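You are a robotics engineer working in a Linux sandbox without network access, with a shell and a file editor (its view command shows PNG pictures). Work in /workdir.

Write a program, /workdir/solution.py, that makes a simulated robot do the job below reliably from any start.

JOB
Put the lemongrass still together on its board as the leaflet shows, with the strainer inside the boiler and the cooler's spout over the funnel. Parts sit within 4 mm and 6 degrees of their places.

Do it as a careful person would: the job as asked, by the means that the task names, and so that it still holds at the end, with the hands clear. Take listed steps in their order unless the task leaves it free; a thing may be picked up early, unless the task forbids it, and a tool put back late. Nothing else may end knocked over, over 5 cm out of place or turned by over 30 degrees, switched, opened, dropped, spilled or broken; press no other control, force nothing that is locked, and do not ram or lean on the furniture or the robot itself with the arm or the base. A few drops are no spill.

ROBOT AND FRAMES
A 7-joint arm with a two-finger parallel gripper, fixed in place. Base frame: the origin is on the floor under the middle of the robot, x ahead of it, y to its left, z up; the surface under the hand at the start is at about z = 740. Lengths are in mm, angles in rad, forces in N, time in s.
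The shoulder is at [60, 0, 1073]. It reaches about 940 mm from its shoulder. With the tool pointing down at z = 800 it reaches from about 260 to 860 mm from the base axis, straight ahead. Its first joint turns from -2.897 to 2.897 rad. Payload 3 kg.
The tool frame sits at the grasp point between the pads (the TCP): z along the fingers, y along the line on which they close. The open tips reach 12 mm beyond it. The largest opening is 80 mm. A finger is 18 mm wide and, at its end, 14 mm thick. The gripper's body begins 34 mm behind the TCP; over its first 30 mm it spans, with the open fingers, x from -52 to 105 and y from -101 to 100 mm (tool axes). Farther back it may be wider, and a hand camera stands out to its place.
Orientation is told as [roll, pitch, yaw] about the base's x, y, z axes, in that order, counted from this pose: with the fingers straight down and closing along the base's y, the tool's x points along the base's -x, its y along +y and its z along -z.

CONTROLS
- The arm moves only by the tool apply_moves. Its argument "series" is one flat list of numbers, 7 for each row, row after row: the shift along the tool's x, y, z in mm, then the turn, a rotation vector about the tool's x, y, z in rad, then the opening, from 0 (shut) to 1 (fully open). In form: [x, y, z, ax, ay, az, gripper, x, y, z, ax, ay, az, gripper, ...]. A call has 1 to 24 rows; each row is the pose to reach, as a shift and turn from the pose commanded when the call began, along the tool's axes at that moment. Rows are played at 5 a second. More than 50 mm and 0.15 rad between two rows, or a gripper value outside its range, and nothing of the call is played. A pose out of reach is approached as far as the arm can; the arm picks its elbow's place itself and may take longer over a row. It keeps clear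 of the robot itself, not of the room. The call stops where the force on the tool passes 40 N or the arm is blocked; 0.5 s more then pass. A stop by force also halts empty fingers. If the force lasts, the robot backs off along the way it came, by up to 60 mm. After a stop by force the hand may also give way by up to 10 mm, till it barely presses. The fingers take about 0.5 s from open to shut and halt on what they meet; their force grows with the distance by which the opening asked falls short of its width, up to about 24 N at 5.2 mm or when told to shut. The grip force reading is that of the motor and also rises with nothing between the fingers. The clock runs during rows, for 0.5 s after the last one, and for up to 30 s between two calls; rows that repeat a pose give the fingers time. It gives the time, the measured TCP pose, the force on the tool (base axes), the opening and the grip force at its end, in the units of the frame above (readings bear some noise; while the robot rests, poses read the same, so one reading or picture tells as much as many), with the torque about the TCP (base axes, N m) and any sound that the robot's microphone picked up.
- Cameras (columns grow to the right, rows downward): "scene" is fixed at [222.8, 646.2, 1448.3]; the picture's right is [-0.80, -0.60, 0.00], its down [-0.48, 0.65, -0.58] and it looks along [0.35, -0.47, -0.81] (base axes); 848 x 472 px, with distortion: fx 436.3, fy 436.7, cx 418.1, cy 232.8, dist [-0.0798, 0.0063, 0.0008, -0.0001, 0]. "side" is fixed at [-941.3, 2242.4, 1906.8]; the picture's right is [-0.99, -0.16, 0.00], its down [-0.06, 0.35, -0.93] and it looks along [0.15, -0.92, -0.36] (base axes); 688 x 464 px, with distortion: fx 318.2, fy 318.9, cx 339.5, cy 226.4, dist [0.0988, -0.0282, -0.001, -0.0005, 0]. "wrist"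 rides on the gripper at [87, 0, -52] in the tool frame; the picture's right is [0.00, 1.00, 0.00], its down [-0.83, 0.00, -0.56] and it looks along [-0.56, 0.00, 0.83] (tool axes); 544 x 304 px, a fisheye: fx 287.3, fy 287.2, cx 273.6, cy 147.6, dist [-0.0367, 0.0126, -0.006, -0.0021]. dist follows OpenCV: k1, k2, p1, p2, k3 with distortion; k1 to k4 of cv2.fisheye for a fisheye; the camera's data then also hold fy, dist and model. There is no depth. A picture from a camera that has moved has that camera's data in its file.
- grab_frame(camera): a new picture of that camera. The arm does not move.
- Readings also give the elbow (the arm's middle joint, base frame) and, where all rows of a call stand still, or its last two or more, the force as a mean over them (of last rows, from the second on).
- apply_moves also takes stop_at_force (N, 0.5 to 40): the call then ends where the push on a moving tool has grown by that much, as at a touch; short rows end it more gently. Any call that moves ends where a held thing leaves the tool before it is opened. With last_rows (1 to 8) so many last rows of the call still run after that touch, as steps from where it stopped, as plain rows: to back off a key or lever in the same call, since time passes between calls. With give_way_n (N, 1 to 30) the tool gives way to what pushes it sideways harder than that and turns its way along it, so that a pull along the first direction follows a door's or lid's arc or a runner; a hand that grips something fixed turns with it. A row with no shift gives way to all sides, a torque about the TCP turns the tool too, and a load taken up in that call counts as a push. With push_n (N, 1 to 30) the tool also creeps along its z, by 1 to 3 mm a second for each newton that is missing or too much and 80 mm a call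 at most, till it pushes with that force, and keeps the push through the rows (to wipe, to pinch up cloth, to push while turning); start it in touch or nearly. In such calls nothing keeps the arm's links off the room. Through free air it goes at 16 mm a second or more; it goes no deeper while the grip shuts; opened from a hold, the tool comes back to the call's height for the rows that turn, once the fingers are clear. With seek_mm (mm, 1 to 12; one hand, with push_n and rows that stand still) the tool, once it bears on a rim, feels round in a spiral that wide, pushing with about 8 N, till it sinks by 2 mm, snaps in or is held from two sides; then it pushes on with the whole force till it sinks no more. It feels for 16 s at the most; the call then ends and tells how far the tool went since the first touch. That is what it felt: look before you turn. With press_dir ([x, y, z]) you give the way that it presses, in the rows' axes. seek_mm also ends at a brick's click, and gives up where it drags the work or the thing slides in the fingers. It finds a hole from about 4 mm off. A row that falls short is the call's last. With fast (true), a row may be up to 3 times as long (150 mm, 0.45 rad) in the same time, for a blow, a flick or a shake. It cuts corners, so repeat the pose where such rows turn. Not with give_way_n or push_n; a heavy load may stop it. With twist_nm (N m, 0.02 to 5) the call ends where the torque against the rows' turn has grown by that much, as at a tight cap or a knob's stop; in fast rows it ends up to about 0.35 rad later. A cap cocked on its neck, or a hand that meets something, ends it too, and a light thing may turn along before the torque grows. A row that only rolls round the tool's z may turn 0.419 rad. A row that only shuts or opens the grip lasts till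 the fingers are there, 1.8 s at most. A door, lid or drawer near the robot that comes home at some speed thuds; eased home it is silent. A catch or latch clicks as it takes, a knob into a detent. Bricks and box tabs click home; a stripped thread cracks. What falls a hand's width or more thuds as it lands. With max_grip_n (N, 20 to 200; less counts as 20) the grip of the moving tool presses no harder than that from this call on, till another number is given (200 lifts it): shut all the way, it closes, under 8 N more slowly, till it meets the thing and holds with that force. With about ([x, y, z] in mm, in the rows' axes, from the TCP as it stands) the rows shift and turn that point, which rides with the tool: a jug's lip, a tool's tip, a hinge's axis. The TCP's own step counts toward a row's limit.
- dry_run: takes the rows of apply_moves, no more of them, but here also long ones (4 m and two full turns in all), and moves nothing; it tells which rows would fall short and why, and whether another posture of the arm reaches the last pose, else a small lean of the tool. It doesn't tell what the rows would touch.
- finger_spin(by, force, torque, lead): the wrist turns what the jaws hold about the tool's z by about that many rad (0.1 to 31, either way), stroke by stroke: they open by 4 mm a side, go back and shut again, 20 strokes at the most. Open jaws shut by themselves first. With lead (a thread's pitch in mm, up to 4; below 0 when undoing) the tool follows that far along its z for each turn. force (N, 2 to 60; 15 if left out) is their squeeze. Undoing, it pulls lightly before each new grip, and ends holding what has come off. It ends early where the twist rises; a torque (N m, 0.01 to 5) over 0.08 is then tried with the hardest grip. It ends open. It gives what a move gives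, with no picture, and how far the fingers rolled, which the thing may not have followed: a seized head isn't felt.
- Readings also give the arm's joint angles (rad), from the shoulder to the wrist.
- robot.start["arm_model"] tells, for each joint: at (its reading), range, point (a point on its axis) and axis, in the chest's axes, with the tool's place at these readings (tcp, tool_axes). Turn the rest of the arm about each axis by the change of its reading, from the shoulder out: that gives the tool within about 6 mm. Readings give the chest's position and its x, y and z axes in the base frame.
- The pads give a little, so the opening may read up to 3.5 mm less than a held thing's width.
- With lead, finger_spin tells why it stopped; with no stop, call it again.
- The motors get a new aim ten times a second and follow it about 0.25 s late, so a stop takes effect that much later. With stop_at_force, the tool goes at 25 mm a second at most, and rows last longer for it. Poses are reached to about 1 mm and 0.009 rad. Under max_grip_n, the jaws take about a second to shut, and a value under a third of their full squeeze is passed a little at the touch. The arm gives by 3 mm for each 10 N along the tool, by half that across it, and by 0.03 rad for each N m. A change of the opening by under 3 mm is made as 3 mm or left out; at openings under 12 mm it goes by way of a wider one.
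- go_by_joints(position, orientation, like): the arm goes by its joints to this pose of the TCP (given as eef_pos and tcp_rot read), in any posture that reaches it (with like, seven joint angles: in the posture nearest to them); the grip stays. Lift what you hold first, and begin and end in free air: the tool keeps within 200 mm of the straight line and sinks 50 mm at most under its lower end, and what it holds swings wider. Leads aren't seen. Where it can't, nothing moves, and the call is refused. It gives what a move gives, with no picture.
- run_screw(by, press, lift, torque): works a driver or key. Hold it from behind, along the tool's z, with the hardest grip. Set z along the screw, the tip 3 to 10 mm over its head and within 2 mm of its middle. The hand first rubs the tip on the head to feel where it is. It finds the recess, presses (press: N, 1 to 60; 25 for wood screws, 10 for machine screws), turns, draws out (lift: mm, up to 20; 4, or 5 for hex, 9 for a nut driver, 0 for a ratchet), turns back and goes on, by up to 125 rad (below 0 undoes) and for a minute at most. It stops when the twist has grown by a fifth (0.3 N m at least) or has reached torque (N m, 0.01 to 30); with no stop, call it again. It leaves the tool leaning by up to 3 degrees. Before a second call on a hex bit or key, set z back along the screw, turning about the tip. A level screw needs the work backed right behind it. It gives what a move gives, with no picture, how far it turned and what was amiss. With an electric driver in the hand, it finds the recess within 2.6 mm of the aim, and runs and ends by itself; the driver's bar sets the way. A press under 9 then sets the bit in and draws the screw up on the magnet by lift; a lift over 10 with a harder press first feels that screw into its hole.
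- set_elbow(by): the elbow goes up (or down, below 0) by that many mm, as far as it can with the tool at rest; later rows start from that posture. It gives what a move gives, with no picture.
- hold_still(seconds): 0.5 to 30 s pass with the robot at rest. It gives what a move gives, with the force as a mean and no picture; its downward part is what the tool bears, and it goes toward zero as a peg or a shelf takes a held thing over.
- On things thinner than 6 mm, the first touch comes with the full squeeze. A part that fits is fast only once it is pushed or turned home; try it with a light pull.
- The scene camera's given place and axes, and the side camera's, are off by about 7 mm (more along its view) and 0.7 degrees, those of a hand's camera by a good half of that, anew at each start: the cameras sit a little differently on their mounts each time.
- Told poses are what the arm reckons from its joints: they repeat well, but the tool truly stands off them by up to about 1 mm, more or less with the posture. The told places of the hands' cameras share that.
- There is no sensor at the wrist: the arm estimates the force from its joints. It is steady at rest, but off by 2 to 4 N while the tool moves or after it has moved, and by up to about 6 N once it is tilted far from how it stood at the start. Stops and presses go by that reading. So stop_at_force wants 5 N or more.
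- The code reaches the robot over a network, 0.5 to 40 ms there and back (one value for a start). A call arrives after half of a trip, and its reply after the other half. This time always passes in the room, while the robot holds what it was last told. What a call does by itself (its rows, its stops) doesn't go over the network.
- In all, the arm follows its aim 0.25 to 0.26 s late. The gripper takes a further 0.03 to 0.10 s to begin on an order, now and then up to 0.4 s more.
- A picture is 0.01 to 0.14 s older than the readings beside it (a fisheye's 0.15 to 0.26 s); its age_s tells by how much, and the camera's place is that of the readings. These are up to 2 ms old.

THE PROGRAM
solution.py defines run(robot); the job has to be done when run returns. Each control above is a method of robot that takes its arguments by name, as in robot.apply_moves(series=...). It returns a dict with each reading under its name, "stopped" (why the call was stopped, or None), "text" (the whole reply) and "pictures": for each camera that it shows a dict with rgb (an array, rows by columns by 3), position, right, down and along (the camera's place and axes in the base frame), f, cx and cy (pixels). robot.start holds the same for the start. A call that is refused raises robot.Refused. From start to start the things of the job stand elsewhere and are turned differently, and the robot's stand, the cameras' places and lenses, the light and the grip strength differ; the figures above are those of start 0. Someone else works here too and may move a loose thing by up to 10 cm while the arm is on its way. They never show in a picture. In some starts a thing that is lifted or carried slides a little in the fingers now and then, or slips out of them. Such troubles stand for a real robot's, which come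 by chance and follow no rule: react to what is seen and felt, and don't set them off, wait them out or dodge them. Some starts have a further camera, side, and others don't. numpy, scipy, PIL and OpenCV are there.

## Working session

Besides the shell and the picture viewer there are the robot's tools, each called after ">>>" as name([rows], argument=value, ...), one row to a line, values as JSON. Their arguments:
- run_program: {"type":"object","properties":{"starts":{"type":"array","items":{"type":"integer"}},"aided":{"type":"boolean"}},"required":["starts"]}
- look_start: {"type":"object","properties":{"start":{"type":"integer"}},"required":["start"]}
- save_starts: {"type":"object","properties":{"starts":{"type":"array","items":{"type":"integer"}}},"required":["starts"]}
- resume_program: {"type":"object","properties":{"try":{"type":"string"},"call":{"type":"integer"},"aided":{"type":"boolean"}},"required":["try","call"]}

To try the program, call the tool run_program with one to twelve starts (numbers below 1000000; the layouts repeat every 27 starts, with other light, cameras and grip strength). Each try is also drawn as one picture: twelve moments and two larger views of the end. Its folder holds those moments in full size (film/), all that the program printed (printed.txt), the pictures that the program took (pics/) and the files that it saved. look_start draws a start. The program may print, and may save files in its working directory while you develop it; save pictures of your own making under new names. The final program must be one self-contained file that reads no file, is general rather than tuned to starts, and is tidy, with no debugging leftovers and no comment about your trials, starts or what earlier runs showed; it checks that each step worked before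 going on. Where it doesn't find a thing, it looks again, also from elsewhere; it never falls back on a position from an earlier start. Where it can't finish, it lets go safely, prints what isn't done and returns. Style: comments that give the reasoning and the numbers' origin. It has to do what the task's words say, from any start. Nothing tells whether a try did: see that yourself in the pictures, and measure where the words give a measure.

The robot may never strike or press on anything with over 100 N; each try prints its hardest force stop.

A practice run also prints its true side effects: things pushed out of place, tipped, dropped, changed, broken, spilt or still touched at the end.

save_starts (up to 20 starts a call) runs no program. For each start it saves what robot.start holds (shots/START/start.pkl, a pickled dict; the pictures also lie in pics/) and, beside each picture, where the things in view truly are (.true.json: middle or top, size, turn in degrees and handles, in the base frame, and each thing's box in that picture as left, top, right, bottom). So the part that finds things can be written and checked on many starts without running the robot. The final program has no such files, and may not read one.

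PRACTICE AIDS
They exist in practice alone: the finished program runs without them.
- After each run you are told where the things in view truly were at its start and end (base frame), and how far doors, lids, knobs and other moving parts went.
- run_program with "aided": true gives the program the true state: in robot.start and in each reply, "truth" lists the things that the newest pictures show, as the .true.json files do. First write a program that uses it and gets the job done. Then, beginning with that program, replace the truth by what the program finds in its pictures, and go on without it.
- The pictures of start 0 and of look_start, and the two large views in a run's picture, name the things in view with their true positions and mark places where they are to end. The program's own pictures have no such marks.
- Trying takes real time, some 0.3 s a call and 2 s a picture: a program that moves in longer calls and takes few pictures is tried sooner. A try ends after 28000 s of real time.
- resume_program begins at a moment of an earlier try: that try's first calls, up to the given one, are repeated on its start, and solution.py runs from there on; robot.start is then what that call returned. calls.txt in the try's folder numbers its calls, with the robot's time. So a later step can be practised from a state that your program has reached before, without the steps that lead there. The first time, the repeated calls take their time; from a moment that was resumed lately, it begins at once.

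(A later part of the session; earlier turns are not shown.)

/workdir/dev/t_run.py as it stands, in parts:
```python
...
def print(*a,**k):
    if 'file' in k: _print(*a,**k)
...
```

```bash
cd /workdir && cat src/50_arm.py src/60_plan.py
```

```text
# ----------------------------------------------------------------------------
# The arm: where it reaches, what room it needs, and moving it.
# ----------------------------------------------------------------------------

# From robot.start["arm_model"]: the links' lengths, and the wrist's place behind and beside the TCP.
SHOULDER = np.array([60.0, 0.0, 1073.0])
UPPER_ARM, FOREARM, WRIST_BACK, WRIST_ASIDE = 326.6, 392.8, 207.0, 88.0
FOREARM_KINK = 0.21                   # between the forearm's own axis and the line from elbow to wrist
MAST = np.array([-138.0, 180.0])      # the pole on the robot's stand; the elbow is stopped 115 mm from it
HANGING = np.diag([-1.0, 1.0, -1.0])  # the tool's axes at zero roll, pitch and yaw
CAMERA_AT, CAMERA_ALONG = np.array([87.0, 0, -52]), unit(np.array([-0.56, 0, 0.83]))  # in the tool's frame

Posture = collections.namedtuple("Posture", "elbow wrist left roll spare")


def tool_axes(roll, pitch, yaw):
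    return about(2, yaw) @ about(1, pitch) @ about(0, roll) @ HANGING


def tool_angles(tool):
    return Rotation.from_matrix(tool[:3, :3] @ HANGING).as_euler("xyz")


def posture(tools):
    """Roughly how the arm stands for a stack of tool poses; spare is below 0 where it should not go."""
    along = tools[:, :3, 2]
    flange = tools[:, :3, 3] - SHOULDER - WRIST_BACK * along
    aside = unit(flange - dot(flange, along)[:, None] * along)
    wrist = flange - WRIST_ASIDE * aside
    span, way = np.linalg.norm(wrist, axis=1), unit(wrist)
    # The arm's plane settles between the upright one and the one that holds the tool's axis.
    left = unit(np.cross(aside, along) + unit(np.cross(UP, way)))
    corner = np.arccos(np.clip((span ** 2 + FOREARM ** 2 - UPPER_ARM ** 2) / (2 * span * FOREARM), -1, 1))
    elbow = wrist + FOREARM * (np.sin(corner)[:, None] * np.cross(way, left) - np.cos(corner)[:, None] * way)
    bend = np.arctan2(dot(way, aside), dot(way, along)) - corner - FOREARM_KINK
    roll = wrap(np.arctan2(dot(aside, tools[:, :3, 1]), -dot(aside, tools[:, :3, 0])) + np.pi / 4) - np.pi / 4
    # The true limits are a span of 212 to 719 mm, a bend from -0.58 and a roll of -3.65 to 2.08.
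    from_mast = np.linalg.norm((SHOULDER + elbow)[:, :2] - MAST, axis=1)
    spare = np.min([(712 - span) / 80, (span - 235) / 120, bend, roll + 3.45, 1.88 - roll, (from_mast - 130) / 60], axis=0)
    return Posture(SHOULDER + elbow, SHOULDER + wrist, left, roll, spare)


def straight(start, end, count=40):
    share = np.linspace(0, 1, count)[:, None]
    spin = Rotation.from_matrix(end[:3, :3] @ start[:3, :3].T).as_rotvec()
    return pose(start[:3, 3] + share * (end - start)[:3, 3], turn(share * spin) @ start[:3, :3])


def swung(start, end, count=60):
    """A way round the shoulder on which the last joint turns evenly, so that it stays in range."""
    ends = []
    for tool, last_joint in zip((start, end), posture(np.array([start, end])).roll):
        x, y, z = tool[:3, 3] - WRIST_BACK * tool[:3, 2] - SHOULDER
        roll, pitch, yaw = tool_angles(tool)
        guess = np.arctan2(y, x) - last_joint
        ends.append([np.arctan2(y, x), np.hypot(x, y), z, roll, pitch, guess + wrap(yaw - guess)])
    bearing, radius, height, *angles = np.linspace(*ends, count).T
    axes = tool_axes(*angles)
    flange = SHOULDER + np.stack([radius * np.cos(bearing), radius * np.sin(bearing), height], 1)
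    return pose(flange + WRIST_BACK * axes[:, :, 2], axes)


def outward(bearing, radius, height, pitch=0.0):
    """A tool pose that faces away from the shoulder."""
    return pose((SHOULDER[0] + radius * np.cos(bearing), radius * np.sin(bearing), height), tool_axes(0, pitch, bearing))


def balls(low, high, radius):
    """Balls (x, y, z, radius) that fill a box."""
    lines = [np.linspace(a + radius, b - radius, int(np.ceil((b - a - 2 * radius) / (1.3 * radius))) + 1)
             if b - a > 2 * radius else [(a + b) / 2] for a, b in zip(low, high)]
    return np.stack(np.meshgrid(*lines, [radius]), -1).reshape(-1, 4)


# The hand in the tool's frame, measured from pictures of it.
HAND_BALLS = np.vstack([
    balls((-22, -102, -52), (22, 102, -34), 9),     # the body's face
    balls((-28, -102, -85), (28, 102, -50), 17),
    balls((-32, -104, -125), (32, 104, -70), 27),
    balls((-56, -18, -86), (-28, 18, -45), 10),     # the box on its back
    balls((78, -18, -88), (115, 18, -49), 10),      # the camera
    balls((30, -14, -104), (90, 14, -68), 14),      # and its stalk
    balls((-70, -70, -160), (70, 70, -112), 24),    # the flange
    balls((-50, -50, -300), (50, 50, -130), 50)])


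def finger_balls(opening):
    sections = np.vstack([np.linspace(a, b, count, endpoint=False)
                          for a, b, count in zip(FINGER, FINGER[1:], (4, 1, 2))] + [FINGER[-1]])
    return np.array([(x * half, side * (opening / 2 + y), z, 0) for z, half, inner, outer in sections
                     for x in (-1, 0, 1) for y in np.linspace(inner, outer, 4 if z > 10 else 2) for side in (-1, 1)])


def skin_balls(name):
    return np.insert(SHAPES[name].skin[::3], 3, 0, axis=1)


def gaps(centres, radii, things):
    """For each row of balls, the least distance to things (shape, pose), as far as it is under 40 mm."""
    least = np.full(centres.shape[:-1], 40.0)
    radii = np.broadcast_to(radii, least.shape)
    middles = centres.mean(-2)
    spread = (np.linalg.norm(centres - middles[..., None, :], axis=-1) + radii).max(-1, initial=0)
    for shape, place in things:
        middle = carry(place, shape.middle)
        near = np.zeros(least.shape, bool)
        rows = np.linalg.norm(middles - middle, axis=-1) < spread + shape.radius + 40
        near[rows] = ((centres[rows] - middle) ** 2).sum(-1) < (shape.radius + radii[rows] + 40) ** 2
        if near.any():
            least[near] = np.minimum(least[near], shape.distance(carry(inverse(place), centres[near])) - radii[near])
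    return least.min(-1)


def riding_gaps(tools, riders, things):
    """Gaps of balls that ride with each of a stack of poses; a few hundred at a time, to spare memory."""
    return np.concatenate([gaps(riders[:, :3] @ some[:, :3, :3].transpose(0, 2, 1) + some[:, None, :3, 3], riders[:, 3], things)
                           for some in np.array_split(tools, len(tools) // 300 + 1)])


def arm_gaps(tools, things):
    """Gaps of the hand's body, the wrist and the forearm, whose flank runs along its left."""
    arm = posture(tools)
    forearm = np.linspace(arm.elbow, arm.wrist, 8, axis=1)
    flank = forearm[:, 4:] + 70 * arm.left[:, None]
    return np.minimum(riding_gaps(tools, HAND_BALLS, things), gaps(np.hstack([forearm, flank]), 62.0, things))


class Arm:
    """Plays paths of tool poses, and keeps the newest readings."""

    def __init__(self, robot):
        self.robot, self.opening = robot, 80.0
        self.read(robot.start)

    def read(self, reply):
        self.tool = pose(reply["eef_pos"], tool_axes(*reply["tcp_rot"]))
        self.width, self.joints = reply["width"], np.array(reply["joint angles"])
        self.force, self.stopped = np.array(reply["contact_force"]), reply["stopped"]

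    def play(self, tools, openings=None, **options):
        """One call.  Its rows count from the measured pose, which also makes up for a steady sag."""
        steps = inverse(self.tool) @ tools
        openings = np.full(len(steps), self.opening) if openings is None else openings
        rows = np.column_stack([steps[:, :3, 3], Rotation.from_matrix(steps[:, :3, :3]).as_rotvec(), openings / 80])
        self.read(self.robot.apply_moves(series=rows.ravel().tolist(), **options))
        off, turned = apart(self.tool, tools[-1])
        return not self.stopped and off < 4 and turned < 0.04

    def follow(self, path, stride=28.0, **options):
        """Go along a path, easing in and out so that nothing held is jerked; True if it got there."""
        lengths, angles = apart(path[1:], path[:-1])
        progress = np.append(0, np.cumsum(np.maximum(lengths / stride, angles / 0.08) + 1e-6))
        calls = int(progress[-1] // 21) + 1
        share = np.linspace(0, 1, int(progress[-1] / calls) + 3)[1:]
        eased = np.append(share * share * (3 - 2 * share), 1.0)  # the last row twice, to settle
        for call in range(calls):
            marks = np.minimum((call + eased) / calls * progress[-1], progress[-1])
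            places = np.stack([np.interp(marks, progress, line) for line in path[:, :3, 3].T], 1)
            axes = Slerp(progress, Rotation.from_matrix(path[:, :3, :3]))(marks).as_matrix()
            rows = pose(places, axes)
            if not self.play(rows, **options) and not self.catch_up(rows[-1]):
                return False
        return True

    def catch_up(self, tool):
        """Close the small gap that a changing sag can leave at the end of a call."""
        distance, angle = apart(self.tool, tool)
        return not self.stopped and distance < 15 and angle < 0.12 and self.play(straight(self.tool, tool, 4)[[1, 2, 3, 3]])

    def slide_to(self, tool, **options):
        return self.follow(straight(self.tool, tool), **options)

    def creep_to(self, tool, stride, force):
        """Go slowly and stop at a touch; True if there was none."""
        while True:
            rows = int(apart(self.tool, tool)[0] / stride) + 1
            if not self.play(straight(self.tool, tool, rows + 1)[1:25], stop_at_force=force):
                return False
            if rows <= 24:
                return True

    def set_fingers(self, opening):
        self.opening = float(np.clip(opening, 0, 80))
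        self.play(np.array([self.tool] * 3))

    def shut_on(self, width):
        """Close in steps of 4 mm, since at full speed the finger that arrives first strikes a blow."""
        openings = np.append(np.arange(self.opening - 4, width - 4, -4).clip(0), [0, 0, 0])
        self.opening = 0.0
        self.play(np.array([self.tool] * len(openings)), openings)

    def wound_up(self):
        """With the upper arm near upright, joints 1 and 3 turn against each other until one runs out."""
        return abs(self.joints[2]) > 0.5

    def unwind(self):
        """Bring joint 3 back to its middle; the hand has to be in free air."""
        x, y, _ = self.tool[:3, 3] - WRIST_BACK * self.tool[:3, 2] - SHOULDER
        like = np.array([np.arctan2(y, x), self.joints[1], 0, self.joints[3], 0, *self.joints[5:]])
        self.read(self.robot.go_by_joints(position=self.tool[:3, 3].tolist(),
                                          orientation=tool_angles(self.tool).tolist(), like=like.tolist()))

# ----------------------------------------------------------------------------
# Choosing grips and ways.  Costs are plain numbers: about 3 is easy, 10 barely does.
# ----------------------------------------------------------------------------

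SPINS = pose(axes=about(2, np.radians(np.arange(0, 360, 15))))
STANDOFF = 80.0  # from this far back the camera looks straight at what the fingers will take
LIFT = 25.0      # draws a stem out of the drilled block with room to spare
ROOM = 20.0      # kept round the hand and its load on their way
# Where on the pads (tool x, z) the middle of a hold may lie: the deeper, the farther a part can slide.
PAD_SPOTS = [(0, -2), (0, 2.5), (0, 4.5), (0, 6.5), (0, 8), (-4, 2.5), (4, 2.5), (-4, 8), (4, 8)]

# cost: of taking and of leaving.  place: the part's pose.  tool: the tool's pose in the part's frame.
Grip = collections.namedtuple("Grip", "cost place tool width opening")
NO_GRIP = Grip(np.inf, None, None, 0, 0)


def backed(tools, distance):
    return tools @ pose((0, 0, -distance))


def spun(name, place):
    """A pose and those that are the same to a round part, one of them with its y axis level."""
    if not is_round(name):
        return place[None]
    bearing = np.arctan2(place[1, 2], place[0, 2]) if lean(place) > 0.01 else heading(place)
    return pose(place[:3, 3], about(2, bearing) @ about(1, lean(place))) @ SPINS


@functools.cache
def grips(name, spare):
    """For each hold, the tool's poses (in the part's frame) in which only the pads touch, and their costs."""
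    found, part = [], [(SHAPES[name], np.eye(4))]
    leans = pose(axes=tool_axes(0, np.radians(np.arange(-140, 141, 10)), 0))
    spots = np.insert(np.array(PAD_SPOTS, float), 1, 0, axis=1)
    for frame, width, worse, exact in PARTS[name].holds:
        tools = frame @ SPINS[:1 if is_round(name) else None, None, None] @ leans[:, None] @ pose(-spots)
        cost = np.broadcast_to(worse + (spots[:, 2] + 2 + abs(spots[:, 0])) / 5, tools.shape[:3])
        # The pads' flat ends some 4 mm behind the TCP; a band that lies across them there is rolled out.
        firm = np.broadcast_to((abs(leans[:, 2, 2, None]) > 0.8) | (spots[:, 2] > 0), cost.shape)
        tools, cost, opening = tools[firm], cost[firm], min(width + 2 * spare, 80)
        hand = np.vstack([finger_balls(opening), HAND_BALLS])
        for riders, back in (finger_balls(width + 6), 0), (hand, 0), (hand, 13), (hand, 30):
            clear = riding_gaps(backed(tools, back), riders, part) > 1.4
            tools, cost = tools[clear], cost[clear]
        found.append((tools, cost, width, opening, exact))
    return found


def stretch(tools, rise):
    """The cost of tool poses for the arm alone: infinite out of reach, and growing with the tool's lean."""
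    flat = tools.reshape(-1, 4, 4)
    slant = np.pi - lean(flat)
    cost, fair = np.full(len(flat), np.inf), slant < 1.45
    spare = np.min([posture(station).spare for station in
                    (flat[fair], backed(flat[fair], STANDOFF), shifted(flat[fair], UP * rise))], axis=0)
    cost[fair] = np.where(spare < 0, np.inf, 2 * np.exp(-abs(spare) / 0.15) + 2 * slant[fair])
    return cost.reshape(tools.shape[:-2])


def strain(places, grip, opening, rise, things, failed):
    """The cost of taking or leaving a part at poses; infinite where it won't do.

    The hand comes and goes along its own axis when empty, and straight up or down by `rise` when loaded.
    Poses like those in `failed` cost more, so that a second try differs from the first.
    """
    tools = places @ grip
    cost, fingers = stretch(tools, rise), finger_balls(opening)
    for distance, angle in (apart(tools, tool) for tool in failed):
        cost += 3 * np.exp(-(distance / 100) ** 2 - (angle / 0.4) ** 2)
    tight = np.zeros(cost.shape)
    for station in (tools, backed(tools, STANDOFF / 3), backed(tools, STANDOFF), shifted(tools, UP * rise)):
        alive = np.isfinite(cost + tight)
        body, tips = arm_gaps(station[alive], things), riding_gaps(station[alive], fingers, things)
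        tight[alive] = np.maximum(tight[alive], np.where((body < 3) | (tips < 1), np.inf,
                                                         6 * np.exp(-abs(body) / 10) + 3 * np.exp(-abs(tips) / 4)))
    alive = np.isfinite(cost + tight)
    eyes = (tools @ pose(CAMERA_AT))[alive][:, :3, 3]
    feet = np.broadcast_to(places, tools.shape)[alive][:, :3, 3]
    sight = gaps(np.linspace(eyes, feet, 20, axis=1)[:, :-2] + UP * rise, 0.0, things)
    tight[alive] += np.clip(1 - sight / 15, 0, 1.5) * 4  # the camera has to see where the part's foot goes
    return cost + tight


def best_grip(name, places, goals, things, failed=(), spare=9.0, for_seat=False):
    """The grip that suits best both for taking a part at one of some poses and for leaving it at one of some goals.

    spare: between each open finger and the part; 9 mm is more than a first look is ever off.
    """
    rise, best = PARTS[name].rise, NO_GRIP
    for tools, own, width, opening, exact in grips(name, spare):
        if for_seat and not exact:
            continue
        bound = own + np.min([stretch(place @ tools, LIFT) for place in places], axis=0)
        fair = np.isfinite(bound)
        bound[fair] += np.min([stretch(goal @ tools[fair], rise) for goal in goals], axis=0)
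        order = np.argsort(bound)
        for batch in np.array_split(order, len(order) * (len(places) + len(goals)) // 200 + 1):
            batch = batch[bound[batch] < best.cost - 0.3]  # the easiest first, till none can beat the best
            if not len(batch):
                continue
            taking = strain(places, tools[batch, None], opening, LIFT, things, failed)
            cost = own[batch] + taking.min(1)
            fair = cost < best.cost
            cost[fair] += strain(goals, tools[batch[fair], None], opening, rise, things, failed).min(1)
            k = cost.argmin()
            if cost[k] < best.cost:
                best = Grip(cost[k], places[taking[k].argmin()], tools[batch[k]], width, opening)
    return best


def route(start, end, riders, things, risk=None):
    """Legs of a way between two poses that keeps the arm and what rides with it clear; or None.

    With a load, `risk` tells what dropping it would cost along a path, and the way stays as low as it can.
    """
    def room(path, among=things):
        return np.minimum(arm_gaps(path, among), riding_gaps(path, riders, among))

    def effort(path):
        lengths, angles = apart(path[1:], path[:-1])
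        return (np.maximum(lengths, 250 * angles) * (risk(path[1:]) if risk else 1)).sum()

    def harmless(leg):  # out of a tight spot, or into one, it gets no tighter
        rooms = [room(leg, [thing for thing in things if (thing[0] is Beyond) == flat]) for flat in (True, False)]
        spare = posture(leg).spare
        return all(clear.min() > min(clear[0], ROOM) - 4 for clear in rooms) and spare.min() > min(spare[0], 0) - 0.05

    def over(ground):
        """The lowest path with room above a line of poses, climbing by 2 in 1 at the most."""
        along = np.append(0, np.cumsum(np.linalg.norm(np.diff(ground[:, :2, 3], axis=0), axis=1) + 1))
        path = ground.copy()
        for _ in range(40):
            path[:, 2, 3] = (path[:, 2, 3] - 2 * abs(along - along[:, None])).max(1)
            lack = ROOM - room(path)
            if lack.max() <= 0:
                return path if posture(path).spare.min() > -0.05 else None
            path[lack > 0, 2, 3] += np.minimum(lack[lack > 0] + 4, 40)
        return None

    @functools.cache
    def way_out(which, pull):
        """The leg from an end of the way to the roomiest pose beside it, from under what overhangs."""
        tool = (start, end)[which]
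        shifts = np.vstack([SPINS[::2, :3, 0] + rise * UP for rise in (0, 0.5)]) * pull
        legs = [leg for beside in shifted(tool, shifts) if harmless(leg := straight(tool, beside, 12))] if pull else []
        return max(legs, default=tool[None], key=lambda leg: 20 * min(posture(leg).spare[-1], 0.5)
                   + room(shifted(leg[-1], np.outer((0, 40, 80, 120), UP))).min())

    for pulls in (0, 0), (60, 0), (0, 60), (60, 60), (150, 0), (0, 150), (150, 150):
        first, last = way_out(0, pulls[0]), way_out(1, pulls[1])
        distance, angle = apart(first[-1], last[-1])
        middle = swung(first[-1], last[-1], int(distance / 15 + angle / 0.12) + 4)
        if risk:
            middle[1:-1, 2, 3] = TABLE + ROOM - (middle[1:-1, 2, :3] @ riders[:, :3].T).min(1)
        side = np.outer(np.sin(np.linspace(0, np.pi, len(middle))), unit(np.cross(UP, (last[-1] - first[-1])[:3, 3])))
        ways = []
        for bulge in (0, 60, -60, 130, -130, 210, -210):
            path = over(shifted(middle, bulge * side)) if abs(bulge) <= distance and (risk or not ways) else None
            if path is not None:
                up, down = straight(first[-1], path[0], 15), straight(last[-1], path[-1], 15)
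                if harmless(up) and harmless(down):
                    ways.append([first, up, path, down[::-1], last[::-1]])
        if ways:
            legs = min(ways, key=lambda legs: effort(np.vstack(legs)))
            return [leg for leg in legs if max(apart(leg, leg[0])[0].max(), 50 * apart(leg[0], leg[-1])[1]) > 0.5]
    return None
```

>>> run_program(starts=[102,103,104,105,106,107,108,109,110,111,112,113], aided=false)

```text
start 102: the program ran to its end; ended at 743 s after 364 calls; force stops 0; side effects: none; picture: runs/039_start102/film.png
truly, at the start (base frame, mm): still board middle [574.0, -139.0, 799.0], turned -90.0 degrees; spirit lamp middle [449.0, -82.0, 758.0], turned 146.0 degrees; black pot stand middle [423.0, 55.0, 764.0], turned 85.0 degrees; copper boiler middle [631.0, 107.0, 780.0], turned 3.0 degrees; lemongrass strainer middle [387.0, 248.0, 771.0], turned 37.0 degrees; copper dome middle [793.0, 251.0, 781.0], turned 136.0 degrees; amber bottle middle [355.0, -49.0, 769.0], turned -78.0 degrees; small funnel middle [365.0, -414.0, 758.0], turned -40.0 degrees; copper cooler middle [421.0, -253.0, 791.0], turned -27.0 degrees; copper pipe middle [397.0, -580.0, 769.0], turned -80.0 degrees; thermometer middle [707.0, -203.0, 756.0], turned 2.0 degrees
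truly, at the end (base frame, mm): still board middle [574.0, -139.0, 799.0], turned -90.0 degrees; black pot stand middle [575.0, -55.0, 782.0], turned 86.0 degrees; copper boiler middle [575.0, -55.0, 839.0], turned 4.0 degrees; copper dome middle [574.0, -55.0, 902.0], turned 136.0 degrees; amber bottle middle [574.0, -252.0, 787.0], turned -73.0 degrees; small funnel middle [574.0, -251.0, 819.0], turned -59.0 degrees; copper cooler middle [575.0, -203.0, 891.0], turned -90.0 degrees; copper pipe middle [574.0, -117.0, 958.0], turned -90.0 degrees; thermometer middle [574.0, -75.0, 991.0], turned 2.0 degrees
Looking again: the arm stopped short (stopped in row 4: the held thing left the tool; the commanded pose is now the measured one).
The still is put together.

start 103: the program ran to its end; ended at 781 s after 375 calls; force stops 0; side effects: none; picture: runs/039_start103/film.png
truly, at the start (base frame, mm): still board middle [716.0, -143.0, 799.0], turned 3.0 degrees; spirit lamp middle [807.0, 115.0, 758.0], turned -116.0 degrees; black pot stand middle [676.0, 302.0, 764.0], turned -59.0 degrees; copper boiler middle [639.0, 125.0, 780.0], turned -97.0 degrees; lemongrass strainer middle [896.0, 208.0, 771.0], turned -58.0 degrees; copper dome middle [806.0, 9.0, 781.0], turned 77.0 degrees; amber bottle middle [501.0, -130.0, 769.0], turned 99.0 degrees; small funnel middle [654.0, -355.0, 762.0], turned -84.0 degrees; copper cooler middle [546.0, -468.0, 791.0], turned -144.0 degrees; copper pipe middle [823.0, -392.0, 769.0], turned -91.0 degrees; thermometer middle [567.0, -272.0, 756.0], turned -147.0 degrees
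truly, at the end (base frame, mm): still board middle [716.0, -143.0, 799.0], turned 3.0 degrees; spirit lamp middle [631.0, -147.0, 776.0], turned -67.0 degrees; black pot stand middle [632.0, -147.0, 782.0], turned -130.0 degrees; copper boiler middle [632.0, -147.0, 839.0], turned -93.0 degrees; lemongrass strainer middle [631.0, -148.0, 870.0], turned -24.0 degrees; copper dome middle [631.0, -148.0, 902.0], turned 81.0 degrees; amber bottle middle [828.0, -139.0, 787.0], turned -119.0 degrees; small funnel middle [827.0, -138.0, 819.0], turned -58.0 degrees; copper cooler middle [780.0, -139.0, 891.0], turned 4.0 degrees; copper pipe middle [694.0, -144.0, 958.0], turned 4.0 degrees; thermometer middle [654.0, -147.0, 991.0], turned -154.0 degrees; drilled block middle [693.0, -391.0, 748.0], turned -84.0 degrees; leaflet middle [993.0, -143.0, 873.0], turned -89.0 degrees
The still is put together.

start 104: the program ran to its end; ended at 632 s after 322 calls; force stops 0; side effects: none; picture: runs/039_start104/film.png
truly, at the start (base frame, mm): still board middle [608.0, 135.0, 799.0], turned -85.0 degrees; spirit lamp middle [495.0, 416.0, 758.0], turned 146.0 degrees; black pot stand middle [441.0, 219.0, 764.0], turned 134.0 degrees; copper boiler middle [651.0, 377.0, 780.0], turned 77.0 degrees; lemongrass strainer middle [391.0, 503.0, 771.0], turned 25.0 degrees; copper dome middle [507.0, 578.0, 781.0], turned -30.0 degrees; amber bottle middle [422.0, 96.0, 769.0], turned 46.0 degrees; small funnel middle [760.0, -112.0, 758.0], turned -65.0 degrees; copper cooler middle [453.0, -251.0, 791.0], turned -144.0 degrees; copper pipe middle [460.0, -119.0, 769.0], turned -60.0 degrees; thermometer middle [774.0, -180.0, 756.0],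 turned 41.0 degrees; drilled block middle [635.0, -150.0, 748.0], turned -90.0 degrees
truly, at the end (base frame, mm): still board middle [608.0, 135.0, 799.0], turned -85.0 degrees; spirit lamp middle [601.0, 220.0, 776.0], turned 166.0 degrees; black pot stand middle [600.0, 220.0, 782.0], turned 138.0 degrees; copper boiler middle [600.0, 220.0, 839.0], turned 82.0 degrees; lemongrass strainer middle [601.0, 220.0, 870.0], turned 16.0 degrees; copper dome middle [601.0, 220.0, 902.0], turned -24.0 degrees; amber bottle middle [618.0, 24.0, 787.0], turned 20.0 degrees; small funnel middle [617.0, 24.0, 819.0], turned 45.0 degrees; copper cooler middle [614.0, 72.0, 891.0], turned -85.0 degrees; copper pipe middle [606.0, 157.0, 958.0], turned -85.0 degrees; thermometer middle [603.0, 198.0, 991.0], turned 46.0 degrees; leaflet middle [926.0, 94.0, 873.0], turned -89.0 degrees
Looking again: the boiler could not be taken: things are not where they were.
The still is put together.

start 105: the program ran to its end; ended at 755 s after 370 calls; force stops 0; side effects: none; picture: runs/039_start105/film.png
truly, at the start (base frame, mm): still board middle [517.0, 308.0, 799.0], turned 152.0 degrees; spirit lamp middle [430.0, 593.0, 758.0], turned -66.0 degrees; black pot stand middle [241.0, 566.0, 764.0], turned 150.0 degrees; copper boiler middle [566.0, 535.0, 780.0], turned -147.0 degrees; lemongrass strainer middle [356.0, 667.0, 771.0], turned 142.0 degrees; copper dome middle [481.0, 712.0, 781.0], turned -88.0 degrees; amber bottle middle [663.0, 135.0, 769.0], turned -54.0 degrees; small funnel middle [646.0, 393.0, 758.0], turned -16.0 degrees; copper cooler middle [804.0, 27.0, 791.0], turned 37.0 degrees; copper pipe middle [770.0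, 420.0, 769.0], turned -17.0 degrees; thermometer middle [751.0, 306.0, 756.0], turned -71.0 degrees
truly, at the end (base frame, mm): still board middle [517.0, 308.0, 799.0], turned 152.0 degrees; spirit lamp middle [592.0, 267.0, 776.0], turned -49.0 degrees; black pot stand middle [591.0, 267.0, 782.0], turned 152.0 degrees; copper boiler middle [591.0, 268.0, 839.0], turned -145.0 degrees; lemongrass strainer middle [592.0, 268.0, 870.0], turned 144.0 degrees; copper dome middle [591.0, 269.0, 902.0], turned -86.0 degrees; amber bottle middle [418.0, 361.0, 787.0], turned 111.0 degrees; small funnel middle [417.0, 362.0, 819.0], turned 107.0 degrees; copper cooler middle [460.0, 338.0, 891.0], turned 154.0 degrees; copper pipe middle [535.0, 298.0, 958.0], turned 152.0 degrees; thermometer middle [571.0, 278.0, 991.0], turned -46.0 degrees
Looking again: the thermometer did not stay where it was put.
The still is put together.

start 106: the program ran to its end; ended at 941 s after 432 calls; force stops 0; side effects: none; picture: runs/039_start106/film.png
truly, at the start (base frame, mm): still board middle [570.0, 220.0, 799.0], turned -41.0 degrees; spirit lamp middle [456.0, 128.0, 758.0], turned -64.0 degrees; black pot stand middle [238.0, 476.0, 764.0], turned -32.0 degrees; copper boiler middle [378.0, 378.0, 780.0], turned 60.0 degrees; lemongrass strainer middle [390.0, 643.0, 771.0], turned -7.0 degrees; copper dome middle [488.0, 558.0, 781.0], turned -23.0 degrees; amber bottle middle [544.0, 37.0, 769.0], turned -37.0 degrees; small funnel middle [721.0, 323.0, 758.0], turned -21.0 degrees; copper cooler middle [813.0, -133.0, 791.0], turned 0.0 degrees; copper pipe middle [892.0, 107.0, 773.0], turned -14.0 degrees; thermometer middle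 [627.0, -49.0, 756.0], turned -166.0 degrees
truly, at the end (base frame, mm): still board middle [570.0, 220.0, 799.0], turned -41.0 degrees; spirit lamp middle [506.0, 276.0, 776.0], turned -76.0 degrees; black pot stand middle [505.0, 277.0, 782.0], turned -28.0 degrees; copper boiler middle [506.0, 276.0, 839.0], turned 65.0 degrees; lemongrass strainer middle [505.0, 276.0, 870.0], turned -2.0 degrees; copper dome middle [507.0, 276.0, 902.0], turned -18.0 degrees; amber bottle middle [655.0, 146.0, 787.0], turned -32.0 degrees; small funnel middle [655.0, 146.0, 819.0], turned 73.0 degrees; copper cooler middle [617.0, 178.0, 891.0], turned -41.0 degrees; copper pipe middle [554.0, 234.0, 958.0], turned -41.0 degrees; thermometer middle [523.0, 261.0, 991.0], turned -160.0 degrees; leaflet middle [873.0, 394.0, 873.0], turned -46.0 degrees
Looking again: the funnel could not be taken: things are not where they were.
The still is put together.

start 107: the program ran to its end; ended at 911 s after 420 calls; force stops 0; side effects: none; picture: runs/039_start107/film.png
truly, at the start (base frame, mm): still board middle [451.0, 244.0, 799.0], turned -147.0 degrees; spirit lamp middle [282.0, 331.0, 758.0], turned 3.0 degrees; black pot stand middle [102.0, 557.0, 764.0], turned 102.0 degrees; copper boiler middle [219.0, 454.0, 780.0], turned 50.0 degrees; lemongrass strainer middle [416.0, 717.0, 771.0], turned 104.0 degrees; copper dome middle [422.0, 460.0, 781.0], turned -131.0 degrees; amber bottle middle [576.0, 172.0, 769.0], turned 139.0 degrees; small funnel middle [755.0, 290.0, 758.0], turned 164.0 degrees; copper cooler middle [616.0, -71.0, 791.0], turned 24.0 degrees; copper pipe middle [758.0, 139.0, 773.0], turned -48.0 degrees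; thermometer middle [538.0, 109.0, 756.0], turned 12.0 degrees; drilled block middle [728.0, 112.0, 748.0], turned -48.0 degrees
truly, at the end (base frame, mm): still board middle [451.0, 244.0, 799.0], turned -147.0 degrees; black pot stand middle [522.0, 291.0, 782.0], turned 105.0 degrees; copper boiler middle [522.0, 291.0, 839.0], turned 54.0 degrees; copper dome middle [523.0, 292.0, 902.0], turned -128.0 degrees; amber bottle middle [357.0, 183.0, 787.0], turned 66.0 degrees; small funnel middle [357.0, 183.0, 819.0], turned -118.0 degrees; copper cooler middle [398.0, 210.0, 891.0], turned -147.0 degrees; copper pipe middle [469.0, 257.0, 958.0], turned -147.0 degrees; thermometer middle [503.0, 279.0, 991.0], turned 20.0 degrees
Looking again: the stand could not be taken: things are not where they were.
Looking again: the thermometer did not stay where it was put.
The still is put together.

start 108: the program ran to its end; ended at 641 s after 317 calls; force stops 0; side effects: none; picture: runs/039_start108/film.png
truly, at the start (base frame, mm): still board middle [653.0, 249.0, 799.0], turned -31.0 degrees; spirit lamp middle [590.0, 92.0, 758.0], turned 11.0 degrees; black pot stand middle [267.0, 380.0, 764.0], turned 24.0 degrees; copper boiler middle [446.0, 410.0, 780.0], turned -34.0 degrees; lemongrass strainer middle [561.0, 537.0, 771.0], turned 27.0 degrees; copper dome middle [349.0, 515.0, 781.0], turned 166.0 degrees; amber bottle middle [409.0, 167.0, 769.0], turned 70.0 degrees; small funnel middle [789.0, -179.0, 758.0], turned -13.0 degrees; copper cooler middle [639.0, -4.0, 791.0], turned -168.0 degrees; copper pipe middle [851.0, 59.0, 773.0], turned -40.0 degrees; thermometer middle [921.0, 107.0, 756.0], turned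 -102.0 degrees
truly, at the end (base frame, mm): still board middle [653.0, 249.0, 799.0], turned -31.0 degrees; black pot stand middle [581.0, 293.0, 782.0], turned 24.0 degrees; copper boiler middle [581.0, 294.0, 839.0], turned -33.0 degrees; lemongrass strainer middle [581.0, 293.0, 870.0], turned 27.0 degrees; copper dome middle [580.0, 294.0, 902.0], turned 166.0 degrees; amber bottle middle [749.0, 192.0, 787.0], turned 10.0 degrees; small funnel middle [748.0, 192.0, 819.0], turned -164.0 degrees; copper cooler middle [708.0, 217.0, 891.0], turned -30.0 degrees; copper pipe middle [634.0, 262.0, 958.0], turned -31.0 degrees; thermometer middle [598.0, 283.0, 991.0], turned -147.0 degrees; leaflet middle [934.0, 344.0, 873.0], turned -48.0 degrees
The still is put together.

start 109: the program ran to its end; ended at 623 s after 307 calls; force stops 0; side effects: none; picture: runs/039_start109/film.png
truly, at the start (base frame, mm): still board middle [621.0, 244.0, 799.0], turned -121.0 degrees; spirit lamp middle [372.0, 233.0, 758.0], turned -63.0 degrees; black pot stand middle [302.0, 337.0, 764.0], turned 102.0 degrees; copper boiler middle [452.0, 416.0, 780.0], turned 21.0 degrees; lemongrass strainer middle [218.0, 566.0, 771.0], turned -130.0 degrees; copper dome middle [499.0, 642.0, 781.0], turned -93.0 degrees; amber bottle middle [723.0, 36.0, 769.0], turned 168.0 degrees; small funnel middle [901.0, 231.0, 758.0], turned -153.0 degrees; copper cooler middle [832.0, -111.0, 791.0], turned -55.0 degrees; copper pipe middle [889.0, 97.0, 773.0], turned -48.0 degrees; thermometer middle [771.0, 184.0, 756.0], turned 74.0 degrees
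truly, at the end (base frame, mm): still board middle [621.0, 244.0, 799.0], turned -121.0 degrees; black pot stand middle [664.0, 317.0, 782.0], turned 101.0 degrees; copper boiler middle [664.0, 317.0, 839.0], turned 20.0 degrees; copper dome middle [663.0, 318.0, 902.0], turned -94.0 degrees; amber bottle middle [562.0, 148.0, 787.0], turned 168.0 degrees; small funnel middle [562.0, 148.0, 819.0], turned -154.0 degrees; copper cooler middle [588.0, 190.0, 891.0], turned -121.0 degrees; copper pipe middle [631.0, 264.0, 958.0], turned -120.0 degrees; thermometer middle [652.0, 300.0, 991.0], turned 87.0 degrees; leaflet middle [804.0, 518.0, 873.0], turned -42.0 degrees
The still is put together.

start 110: the program ran to its end; ended at 604 s after 309 calls; force stops 0; side effects: none; picture: runs/039_start110/film.png
truly, at the start (base frame, mm): still board middle [640.0, 287.0, 799.0], turned -44.0 degrees; spirit lamp middle [416.0, 249.0, 758.0], turned 9.0 degrees; black pot stand middle [300.0, 525.0, 764.0], turned 22.0 degrees; copper boiler middle [509.0, 533.0, 780.0], turned -42.0 degrees; lemongrass strainer middle [689.0, 419.0, 771.0], turned -124.0 degrees; copper dome middle [369.0, 406.0, 781.0], turned -139.0 degrees; amber bottle middle [493.0, 201.0, 769.0], turned -21.0 degrees; small funnel middle [607.0, 47.0, 758.0], turned 36.0 degrees; copper cooler middle [733.0, -38.0, 791.0], turned -20.0 degrees; copper pipe middle [912.0, 235.0, 769.0], turned -33.0 degrees; thermometer middle [874.0, -72.0, 756.0], turned 146.0 degrees
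truly, at the end (base frame, mm): still board middle [640.0, 287.0, 799.0], turned -44.0 degrees; black pot stand middle [579.0, 347.0, 782.0], turned 38.0 degrees; copper boiler middle [578.0, 348.0, 839.0], turned -43.0 degrees; copper dome middle [578.0, 348.0, 902.0], turned -138.0 degrees; amber bottle middle [720.0, 210.0, 787.0], turned -19.0 degrees; small funnel middle [720.0, 210.0, 819.0], turned 68.0 degrees; copper cooler middle [686.0, 243.0, 891.0], turned -44.0 degrees; copper pipe middle [624.0, 303.0, 958.0], turned -45.0 degrees; thermometer middle [595.0, 332.0, 991.0], turned 148.0 degrees; leaflet middle [875.0, 492.0, 873.0], turned -44.0 degrees
The still is put together.

start 111: the program ran to its end; ended at 678 s after 337 calls; force stops 0; side effects: none; picture: runs/039_start111/film.png
truly, at the start (base frame, mm): still board middle [436.0, 387.0, 799.0], turned 137.0 degrees; spirit lamp middle [631.0, 418.0, 758.0], turned 84.0 degrees; black pot stand middle [188.0, 476.0, 764.0], turned 137.0 degrees; copper boiler middle [333.0, 274.0, 780.0], turned 47.0 degrees; lemongrass strainer middle [402.0, 648.0, 771.0], turned 34.0 degrees; copper dome middle [311.0, 687.0, 781.0], turned -40.0 degrees; amber bottle middle [578.0, 50.0, 769.0], turned 75.0 degrees; small funnel middle [400.0, 191.0, 758.0], turned -125.0 degrees; copper cooler middle [711.0, -39.0, 791.0], turned -107.0 degrees; copper pipe middle [646.0, 242.0, 769.0], turned -129.0 degrees; thermometer middle [561.0, 136.0, 756.0], turned -112.0 degrees
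truly, at the end (base frame, mm): still board middle [436.0, 387.0, 799.0], turned 137.0 degrees; black pot stand middle [497.0, 330.0, 782.0], turned 124.0 degrees; copper boiler middle [496.0, 329.0, 839.0], turned 49.0 degrees; copper dome middle [496.0, 329.0, 902.0], turned -39.0 degrees; amber bottle middle [354.0, 464.0, 787.0], turned -59.0 degrees; small funnel middle [355.0, 464.0, 819.0], turned -47.0 degrees; copper cooler middle [390.0, 431.0, 891.0], turned 137.0 degrees; copper pipe middle [451.0, 373.0, 958.0], turned 136.0 degrees; thermometer middle [480.0, 344.0, 991.0], turned -110.0 degrees; leaflet middle [726.0, 545.0, 873.0], turned -47.0 degrees
Looking again: the strainer could not be taken: things are not where they were.
The still is put together.

start 112: the program ran to its end; ended at 591 s after 311 calls; force stops 0; side effects: none; picture: runs/039_start112/film.png
truly, at the start (base frame, mm): still board middle [594.0, 382.0, 799.0], turned -45.0 degrees; spirit lamp middle [380.0, 383.0, 758.0], turned 60.0 degrees; black pot stand middle [217.0, 645.0, 764.0], turned 22.0 degrees; copper boiler middle [348.0, 547.0, 780.0], turned -37.0 degrees; lemongrass strainer middle [280.0, 771.0, 771.0], turned -19.0 degrees; copper dome middle [451.0, 720.0, 781.0], turned 175.0 degrees; amber bottle middle [574.0, 160.0, 769.0], turned 121.0 degrees; small funnel middle [756.0, 411.0, 758.0], turned 158.0 degrees; copper cooler middle [468.0, 293.0, 791.0], turned 95.0 degrees; copper pipe middle [737.0, 48.0, 769.0], turned 49.0 degrees; thermometer middle [638.0, 480.0, 756.0], turned -138.0 degrees
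truly, at the end (base frame, mm): still board middle [594.0, 382.0, 799.0], turned -45.0 degrees; spirit lamp middle [534.0, 442.0, 776.0], turned 59.0 degrees; black pot stand middle [535.0, 443.0, 782.0], turned 24.0 degrees; copper boiler middle [534.0, 442.0, 839.0], turned -37.0 degrees; lemongrass strainer middle [536.0, 442.0, 870.0], turned -19.0 degrees; copper dome middle [535.0, 442.0, 902.0], turned 145.0 degrees; amber bottle middle [674.0, 302.0, 787.0], turned 121.0 degrees; small funnel middle [674.0, 303.0, 819.0], turned -155.0 degrees; copper cooler middle [640.0, 336.0, 891.0], turned -45.0 degrees; copper pipe middle [580.0, 397.0, 958.0], turned -45.0 degrees; thermometer middle [551.0, 426.0, 991.0], turned -123.0 degrees
The still is put together.

start 113: the program ran to its end; ended at 807 s after 391 calls; force stops 0; side effects: none; picture: runs/039_start113/film.png
truly, at the start (base frame, mm): still board middle [616.0, 214.0, 799.0], turned -44.0 degrees; spirit lamp middle [528.0, 473.0, 758.0], turned -61.0 degrees; black pot stand middle [367.0, 354.0, 764.0], turned -148.0 degrees; copper boiler middle [453.0, 170.0, 780.0], turned -133.0 degrees; lemongrass strainer middle [287.0, 501.0, 771.0], turned -136.0 degrees; copper dome middle [450.0, 617.0, 781.0], turned -6.0 degrees; amber bottle middle [797.0, 228.0, 769.0], turned -144.0 degrees; small funnel middle [701.0, 295.0, 758.0], turned 127.0 degrees; copper cooler middle [776.0, -140.0, 791.0], turned -3.0 degrees; copper pipe middle [901.0, 167.0, 769.0], turned 120.0 degrees; thermometer middle [668.0, -74.0, 756.0], turned -98.0 degrees; drilled block middle [873.0, 25.0, 748.0], turned -45.0 degrees
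truly, at the end (base frame, mm): still board middle [616.0, 214.0, 799.0], turned -44.0 degrees; black pot stand middle [555.0, 273.0, 782.0], turned -116.0 degrees; copper boiler middle [555.0, 272.0, 839.0], turned -131.0 degrees; copper dome middle [556.0, 271.0, 902.0], turned -3.0 degrees; amber bottle middle [695.0, 134.0, 787.0], turned -99.0 degrees; small funnel middle [696.0, 134.0, 819.0], turned 84.0 degrees; copper cooler middle [662.0, 168.0, 891.0], turned -45.0 degrees; copper pipe middle [600.0, 228.0, 958.0], turned -44.0 degrees; thermometer middle [570.0, 256.0, 991.0], turned -97.0 degrees; leaflet middle [898.0, 385.0, 873.0], turned -45.0 degrees
Looking again: the arm stopped short (stopped in row 13: the held thing left the tool; the commanded pose is now the measured one).
Looking again: the dome could not be taken: things are not where they were.
The still is put together.
```

```bash
cd /workdir && ls runs/039_start102 | head -20; ls runs/039_start102/film | head -20; cat runs/039_start102/printed.txt | cut -c1-300 | head; cat dev/sum.sh; grep -l "truly" -r runs/039_start102 | head
```

```text
calls.txt
film
film.png
pics
printed.txt
solution.py
00_0s.png
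01_28s.png
02_63s.png
03_119s.png
04_148s.png
05_185s.png
06_254s.png
07_320s.png
08_400s.png
09_504s.png
10_628s.png
11_743s.png
Looking again: the arm stopped short (stopped in row 4: the held thing left the tool; the commanded pose is now the measured one).
The still is put together.
#!/bin/bash
# usage: sum.sh RUN
for d in /workdir/runs/$1_start*; do echo "== $(basename $d) $(grep -h '^end' $d/log.txt) $(grep -h '^final' $d/log.txt | tr ' ' '\n' | grep '^[0-9]' | sort -n | tail -1) tilt $(grep -h '^tilts' $d/log.txt | tr ' ' '\n' | grep '^[0-9]' | sort -n | tail -1) $(grep -ho 'gain [0-9.]*' $d/log.txt)"; grep "TROUBLE\|Error\|   seek\|   lose" $d/log.txt | sed 's/the arm stopped short (stopped in row//; s/ the command.*//' | cut -c1-${2:-120} | head -${3:-8}; done
runs/039_start102/solution.py
```

View /workdir/runs/039_start102/film.png

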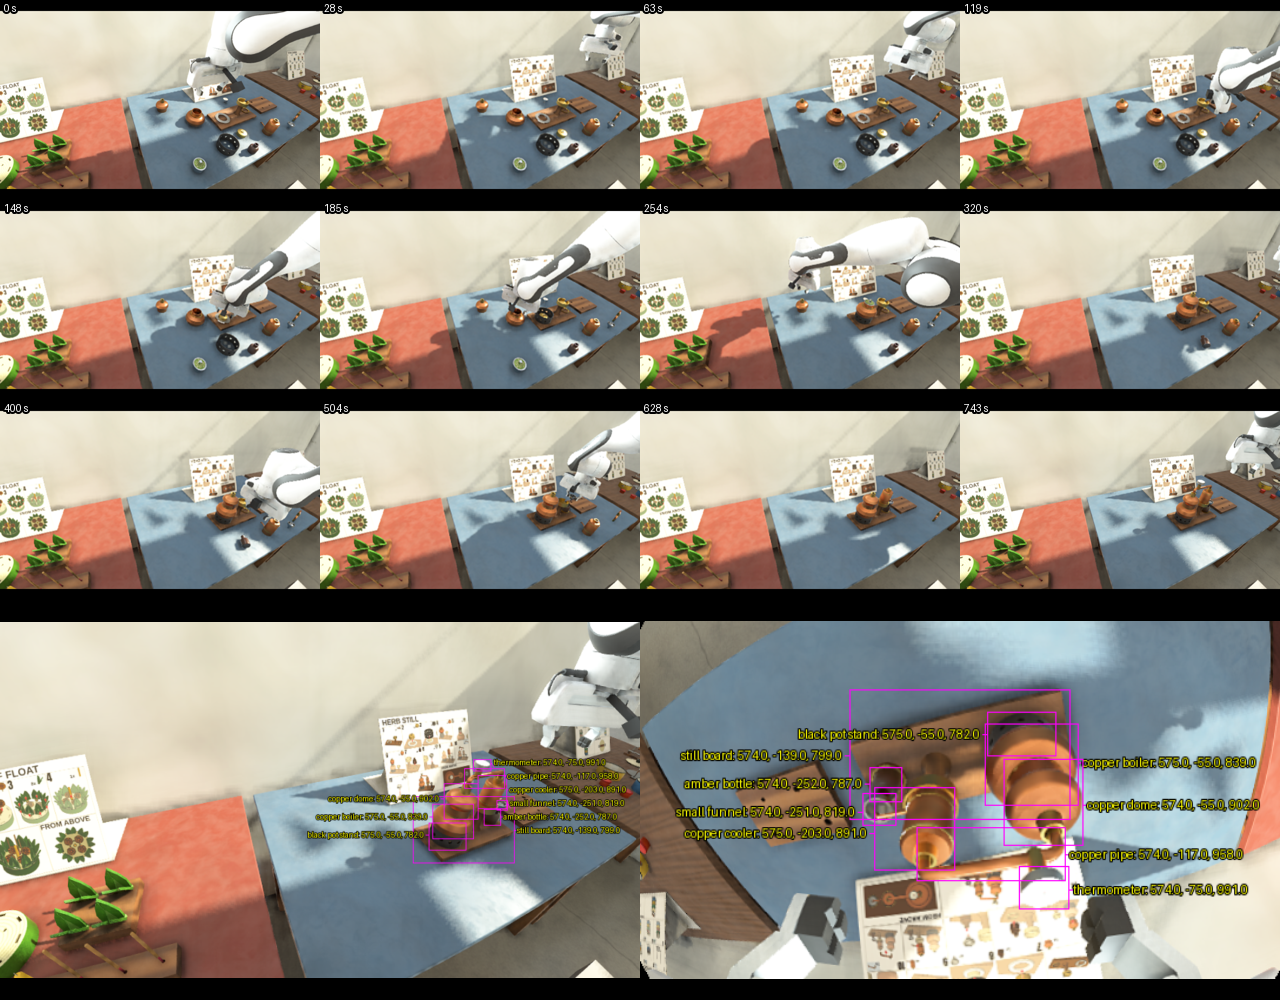

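```bash
cd /workdir && cat > dev/final_check.py <<'EOF'
import numpy as np
# board (x, y, yaw); then the reported end middles; cooler and pipe with their turn
R = {
102: ((574,-139,-90), dict(stand=(575,-55,782),boiler=(575,-55,839),dome=(574,-55,902),bottle=(574,-252,787),funnel=(574,-251,819),cooler=(575,-203,891,-90),pipe=(574,-117,958,-90),thermometer=(574,-75,991))),
103: ((716,-143,3), dict(lamp=(631,-147,776),stand=(632,-147,782),boiler=(632,-147,839),strainer=(631,-148,870),dome=(631,-148,902),bottle=(828,-139,787),funnel=(827,-138,819),cooler=(780,-139,891,4),pipe=(694,-144,958,4),thermometer=(654,-147,991))),
104: ((608,135,-85), dict(lamp=(601,220,776),stand=(600,220,782),boiler=(600,220,839),strainer=(601,220,870),dome=(601,220,902),bottle=(618,24,787),funnel=(617,24,819),cooler=(614,72,891,-85),pipe=(606,157,958,-85),thermometer=(603,198,991))),
105: ((517,308,152), dict(lamp=(592,267,776),stand=(591,267,782),boiler=(591,268,839),strainer=(592,268,870),dome=(591,269,902),bottle=(418,361,787),funnel=(417,362,819),cooler=(460,338,891,154),pipe=(535,298,958,152),thermometer=(571,278,991))),
106: ((570,220,-41), dict(lamp=(506,276,776),stand=(505,277,782),boiler=(506,276,839),strainer=(505,276,870),dome=(507,276,902),bottle=(655,146,787),funnel=(655,146,819),cooler=(617,178,891,-41),pipe=(554,234,958,-41),thermometer=(523,261,991))),
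107: ((451,244,-147), dict(stand=(522,291,782),boiler=(522,291,839),dome=(523,292,902),bottle=(357,183,787),funnel=(357,183,819),cooler=(398,210,891,-147),pipe=(469,257,958,-147),thermometer=(503,279,991))),
108: ((653,249,-31), dict(stand=(581,293,782),boiler=(581,294,839),strainer=(581,293,870),dome=(580,294,902),bottle=(749,192,787),funnel=(748,192,819),cooler=(708,217,891,-30),pipe=(634,262,958,-31),thermometer=(598,283,991))),
109: ((621,244,-121), dict(stand=(664,317,782),boiler=(664,317,839),dome=(663,318,902),bottle=(562,148,787),funnel=(562,148,819),cooler=(588,190,891,-121),pipe=(631,264,958,-120),thermometer=(652,300,991))),
110: ((640,287,-44), dict(stand=(579,347,782),boiler=(578,348,839),dome=(578,348,902),bottle=(720,210,787),funnel=(720,210,819),cooler=(686,243,891,-44),pipe=(624,303,958,-45),thermometer=(595,332,991))),
111: ((436,387,137), dict(stand=(497,330,782),boiler=(496,329,839),dome=(496,329,902),bottle=(354,464,787),funnel=(355,464,819),cooler=(390,431,891,137),pipe=(451,373,958,136),thermometer=(480,344,991))),
112: ((594,382,-45), dict(lamp=(534,442,776),stand=(535,443,782),boiler=(534,442,839),strainer=(536,442,870),dome=(535,442,902),bottle=(674,302,787),funnel=(674,303,819),cooler=(640,336,891,-45),pipe=(580,397,958,-45),thermometer=(551,426,991))),
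113: ((616,214,-44), dict(stand=(555,273,782),boiler=(555,272,839),dome=(556,271,902),bottle=(695,134,787),funnel=(696,134,819),cooler=(662,168,891,-45),pipe=(600,228,958,-44),thermometer=(570,256,991))),
}
IDEAL = dict(lamp=(-85,776),stand=(-85,782),boiler=(-85,839),strainer=(-85,870),dome=(-85,902),bottle=(112,787),funnel=(112,819),cooler=(63.8,891),pipe=(-22.5,958),thermometer=(-63.2,991))
for s,(b,parts) in R.items():
    a=np.radians(b[2]); u=np.array([np.cos(a),np.sin(a)])
    err={n:np.linalg.norm(np.append(np.array(b[:2])+IDEAL[n][0]*u,IDEAL[n][1])-p[:3]) for n,p in parts.items()}
    turn=max(abs((parts[n][3]-b[2]+180)%360-180) for n in('cooler','pipe'))
    p=parts['pipe']; ap=np.radians(p[3]); seat=np.array(p[:2])-40.7*np.array([np.cos(ap),np.sin(ap)])
    w=max(err,key=err.get)
    print(s,'worst %s %.1f mm'%(w,err[w]),'turn',turn,'thermometer off its socket %.1f'%np.linalg.norm(seat-parts['thermometer'][:2]),'hidden:',sorted(set(IDEAL)-set(parts)))
EOF
python3 dev/final_check.py
python3 - <<'EOF'
from PIL import Image, ImageDraw
import glob
W,H=512,286
m=Image.new('RGB',(3*W,4*H))
for k,s in enumerate(range(102,114)):
    im=Image.open(f'/workdir/runs/039_start{s}/film.png').convert('RGB')
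    c=im.crop((640,620,1280,980)).resize((W,H),Image.LANCZOS)
    ImageDraw.Draw(c).text((4,4),str(s),fill=(255,0,0))
    m.paste(c,(k%3*W,k//3*H))
m.save('/workdir/dev/final_ends.png')
EOF
ls runs/039_start102/pics | tail -8; cmp solution.py runs/039_start102/solution.py && echo same
```

```text
102 worst stand 1.4 mm turn 0 thermometer off its socket 1.3 hidden: ['lamp', 'strainer']
103 worst bottle 1.9 mm turn 1 thermometer off its socket 0.6 hidden: []
104 worst funnel 1.0 mm turn 0 thermometer off its socket 0.7 hidden: []
105 worst pipe 1.9 mm turn 2 thermometer off its socket 0.9 hidden: []
106 worst stand 1.5 mm turn 0 thermometer off its socket 0.4 hidden: []
107 worst dome 1.8 mm turn 0 thermometer off its socket 0.2 hidden: ['lamp', 'strainer']
108 worst thermometer 1.7 mm turn 1 thermometer off its socket 1.1 hidden: ['lamp']
109 worst thermometer 2.4 mm turn 1 thermometer off its socket 1.0 hidden: ['lamp', 'strainer']
110 worst boiler 2.1 mm turn 1 thermometer off its socket 0.3 hidden: ['lamp', 'strainer']
111 worst thermometer 2.2 mm turn 1 thermometer off its socket 0.8 hidden: ['lamp', 'strainer']
112 worst pipe 2.1 mm turn 0 thermometer off its socket 0.3 hidden: []
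113 worst bottle 2.7 mm turn 1 thermometer off its socket 0.8 hidden: ['lamp', 'strainer']
398_wrist.json
398_wrist.png
400_wrist.json
400_wrist.png
402_wrist.json
402_wrist.png
405_wrist.json
405_wrist.png
same
```

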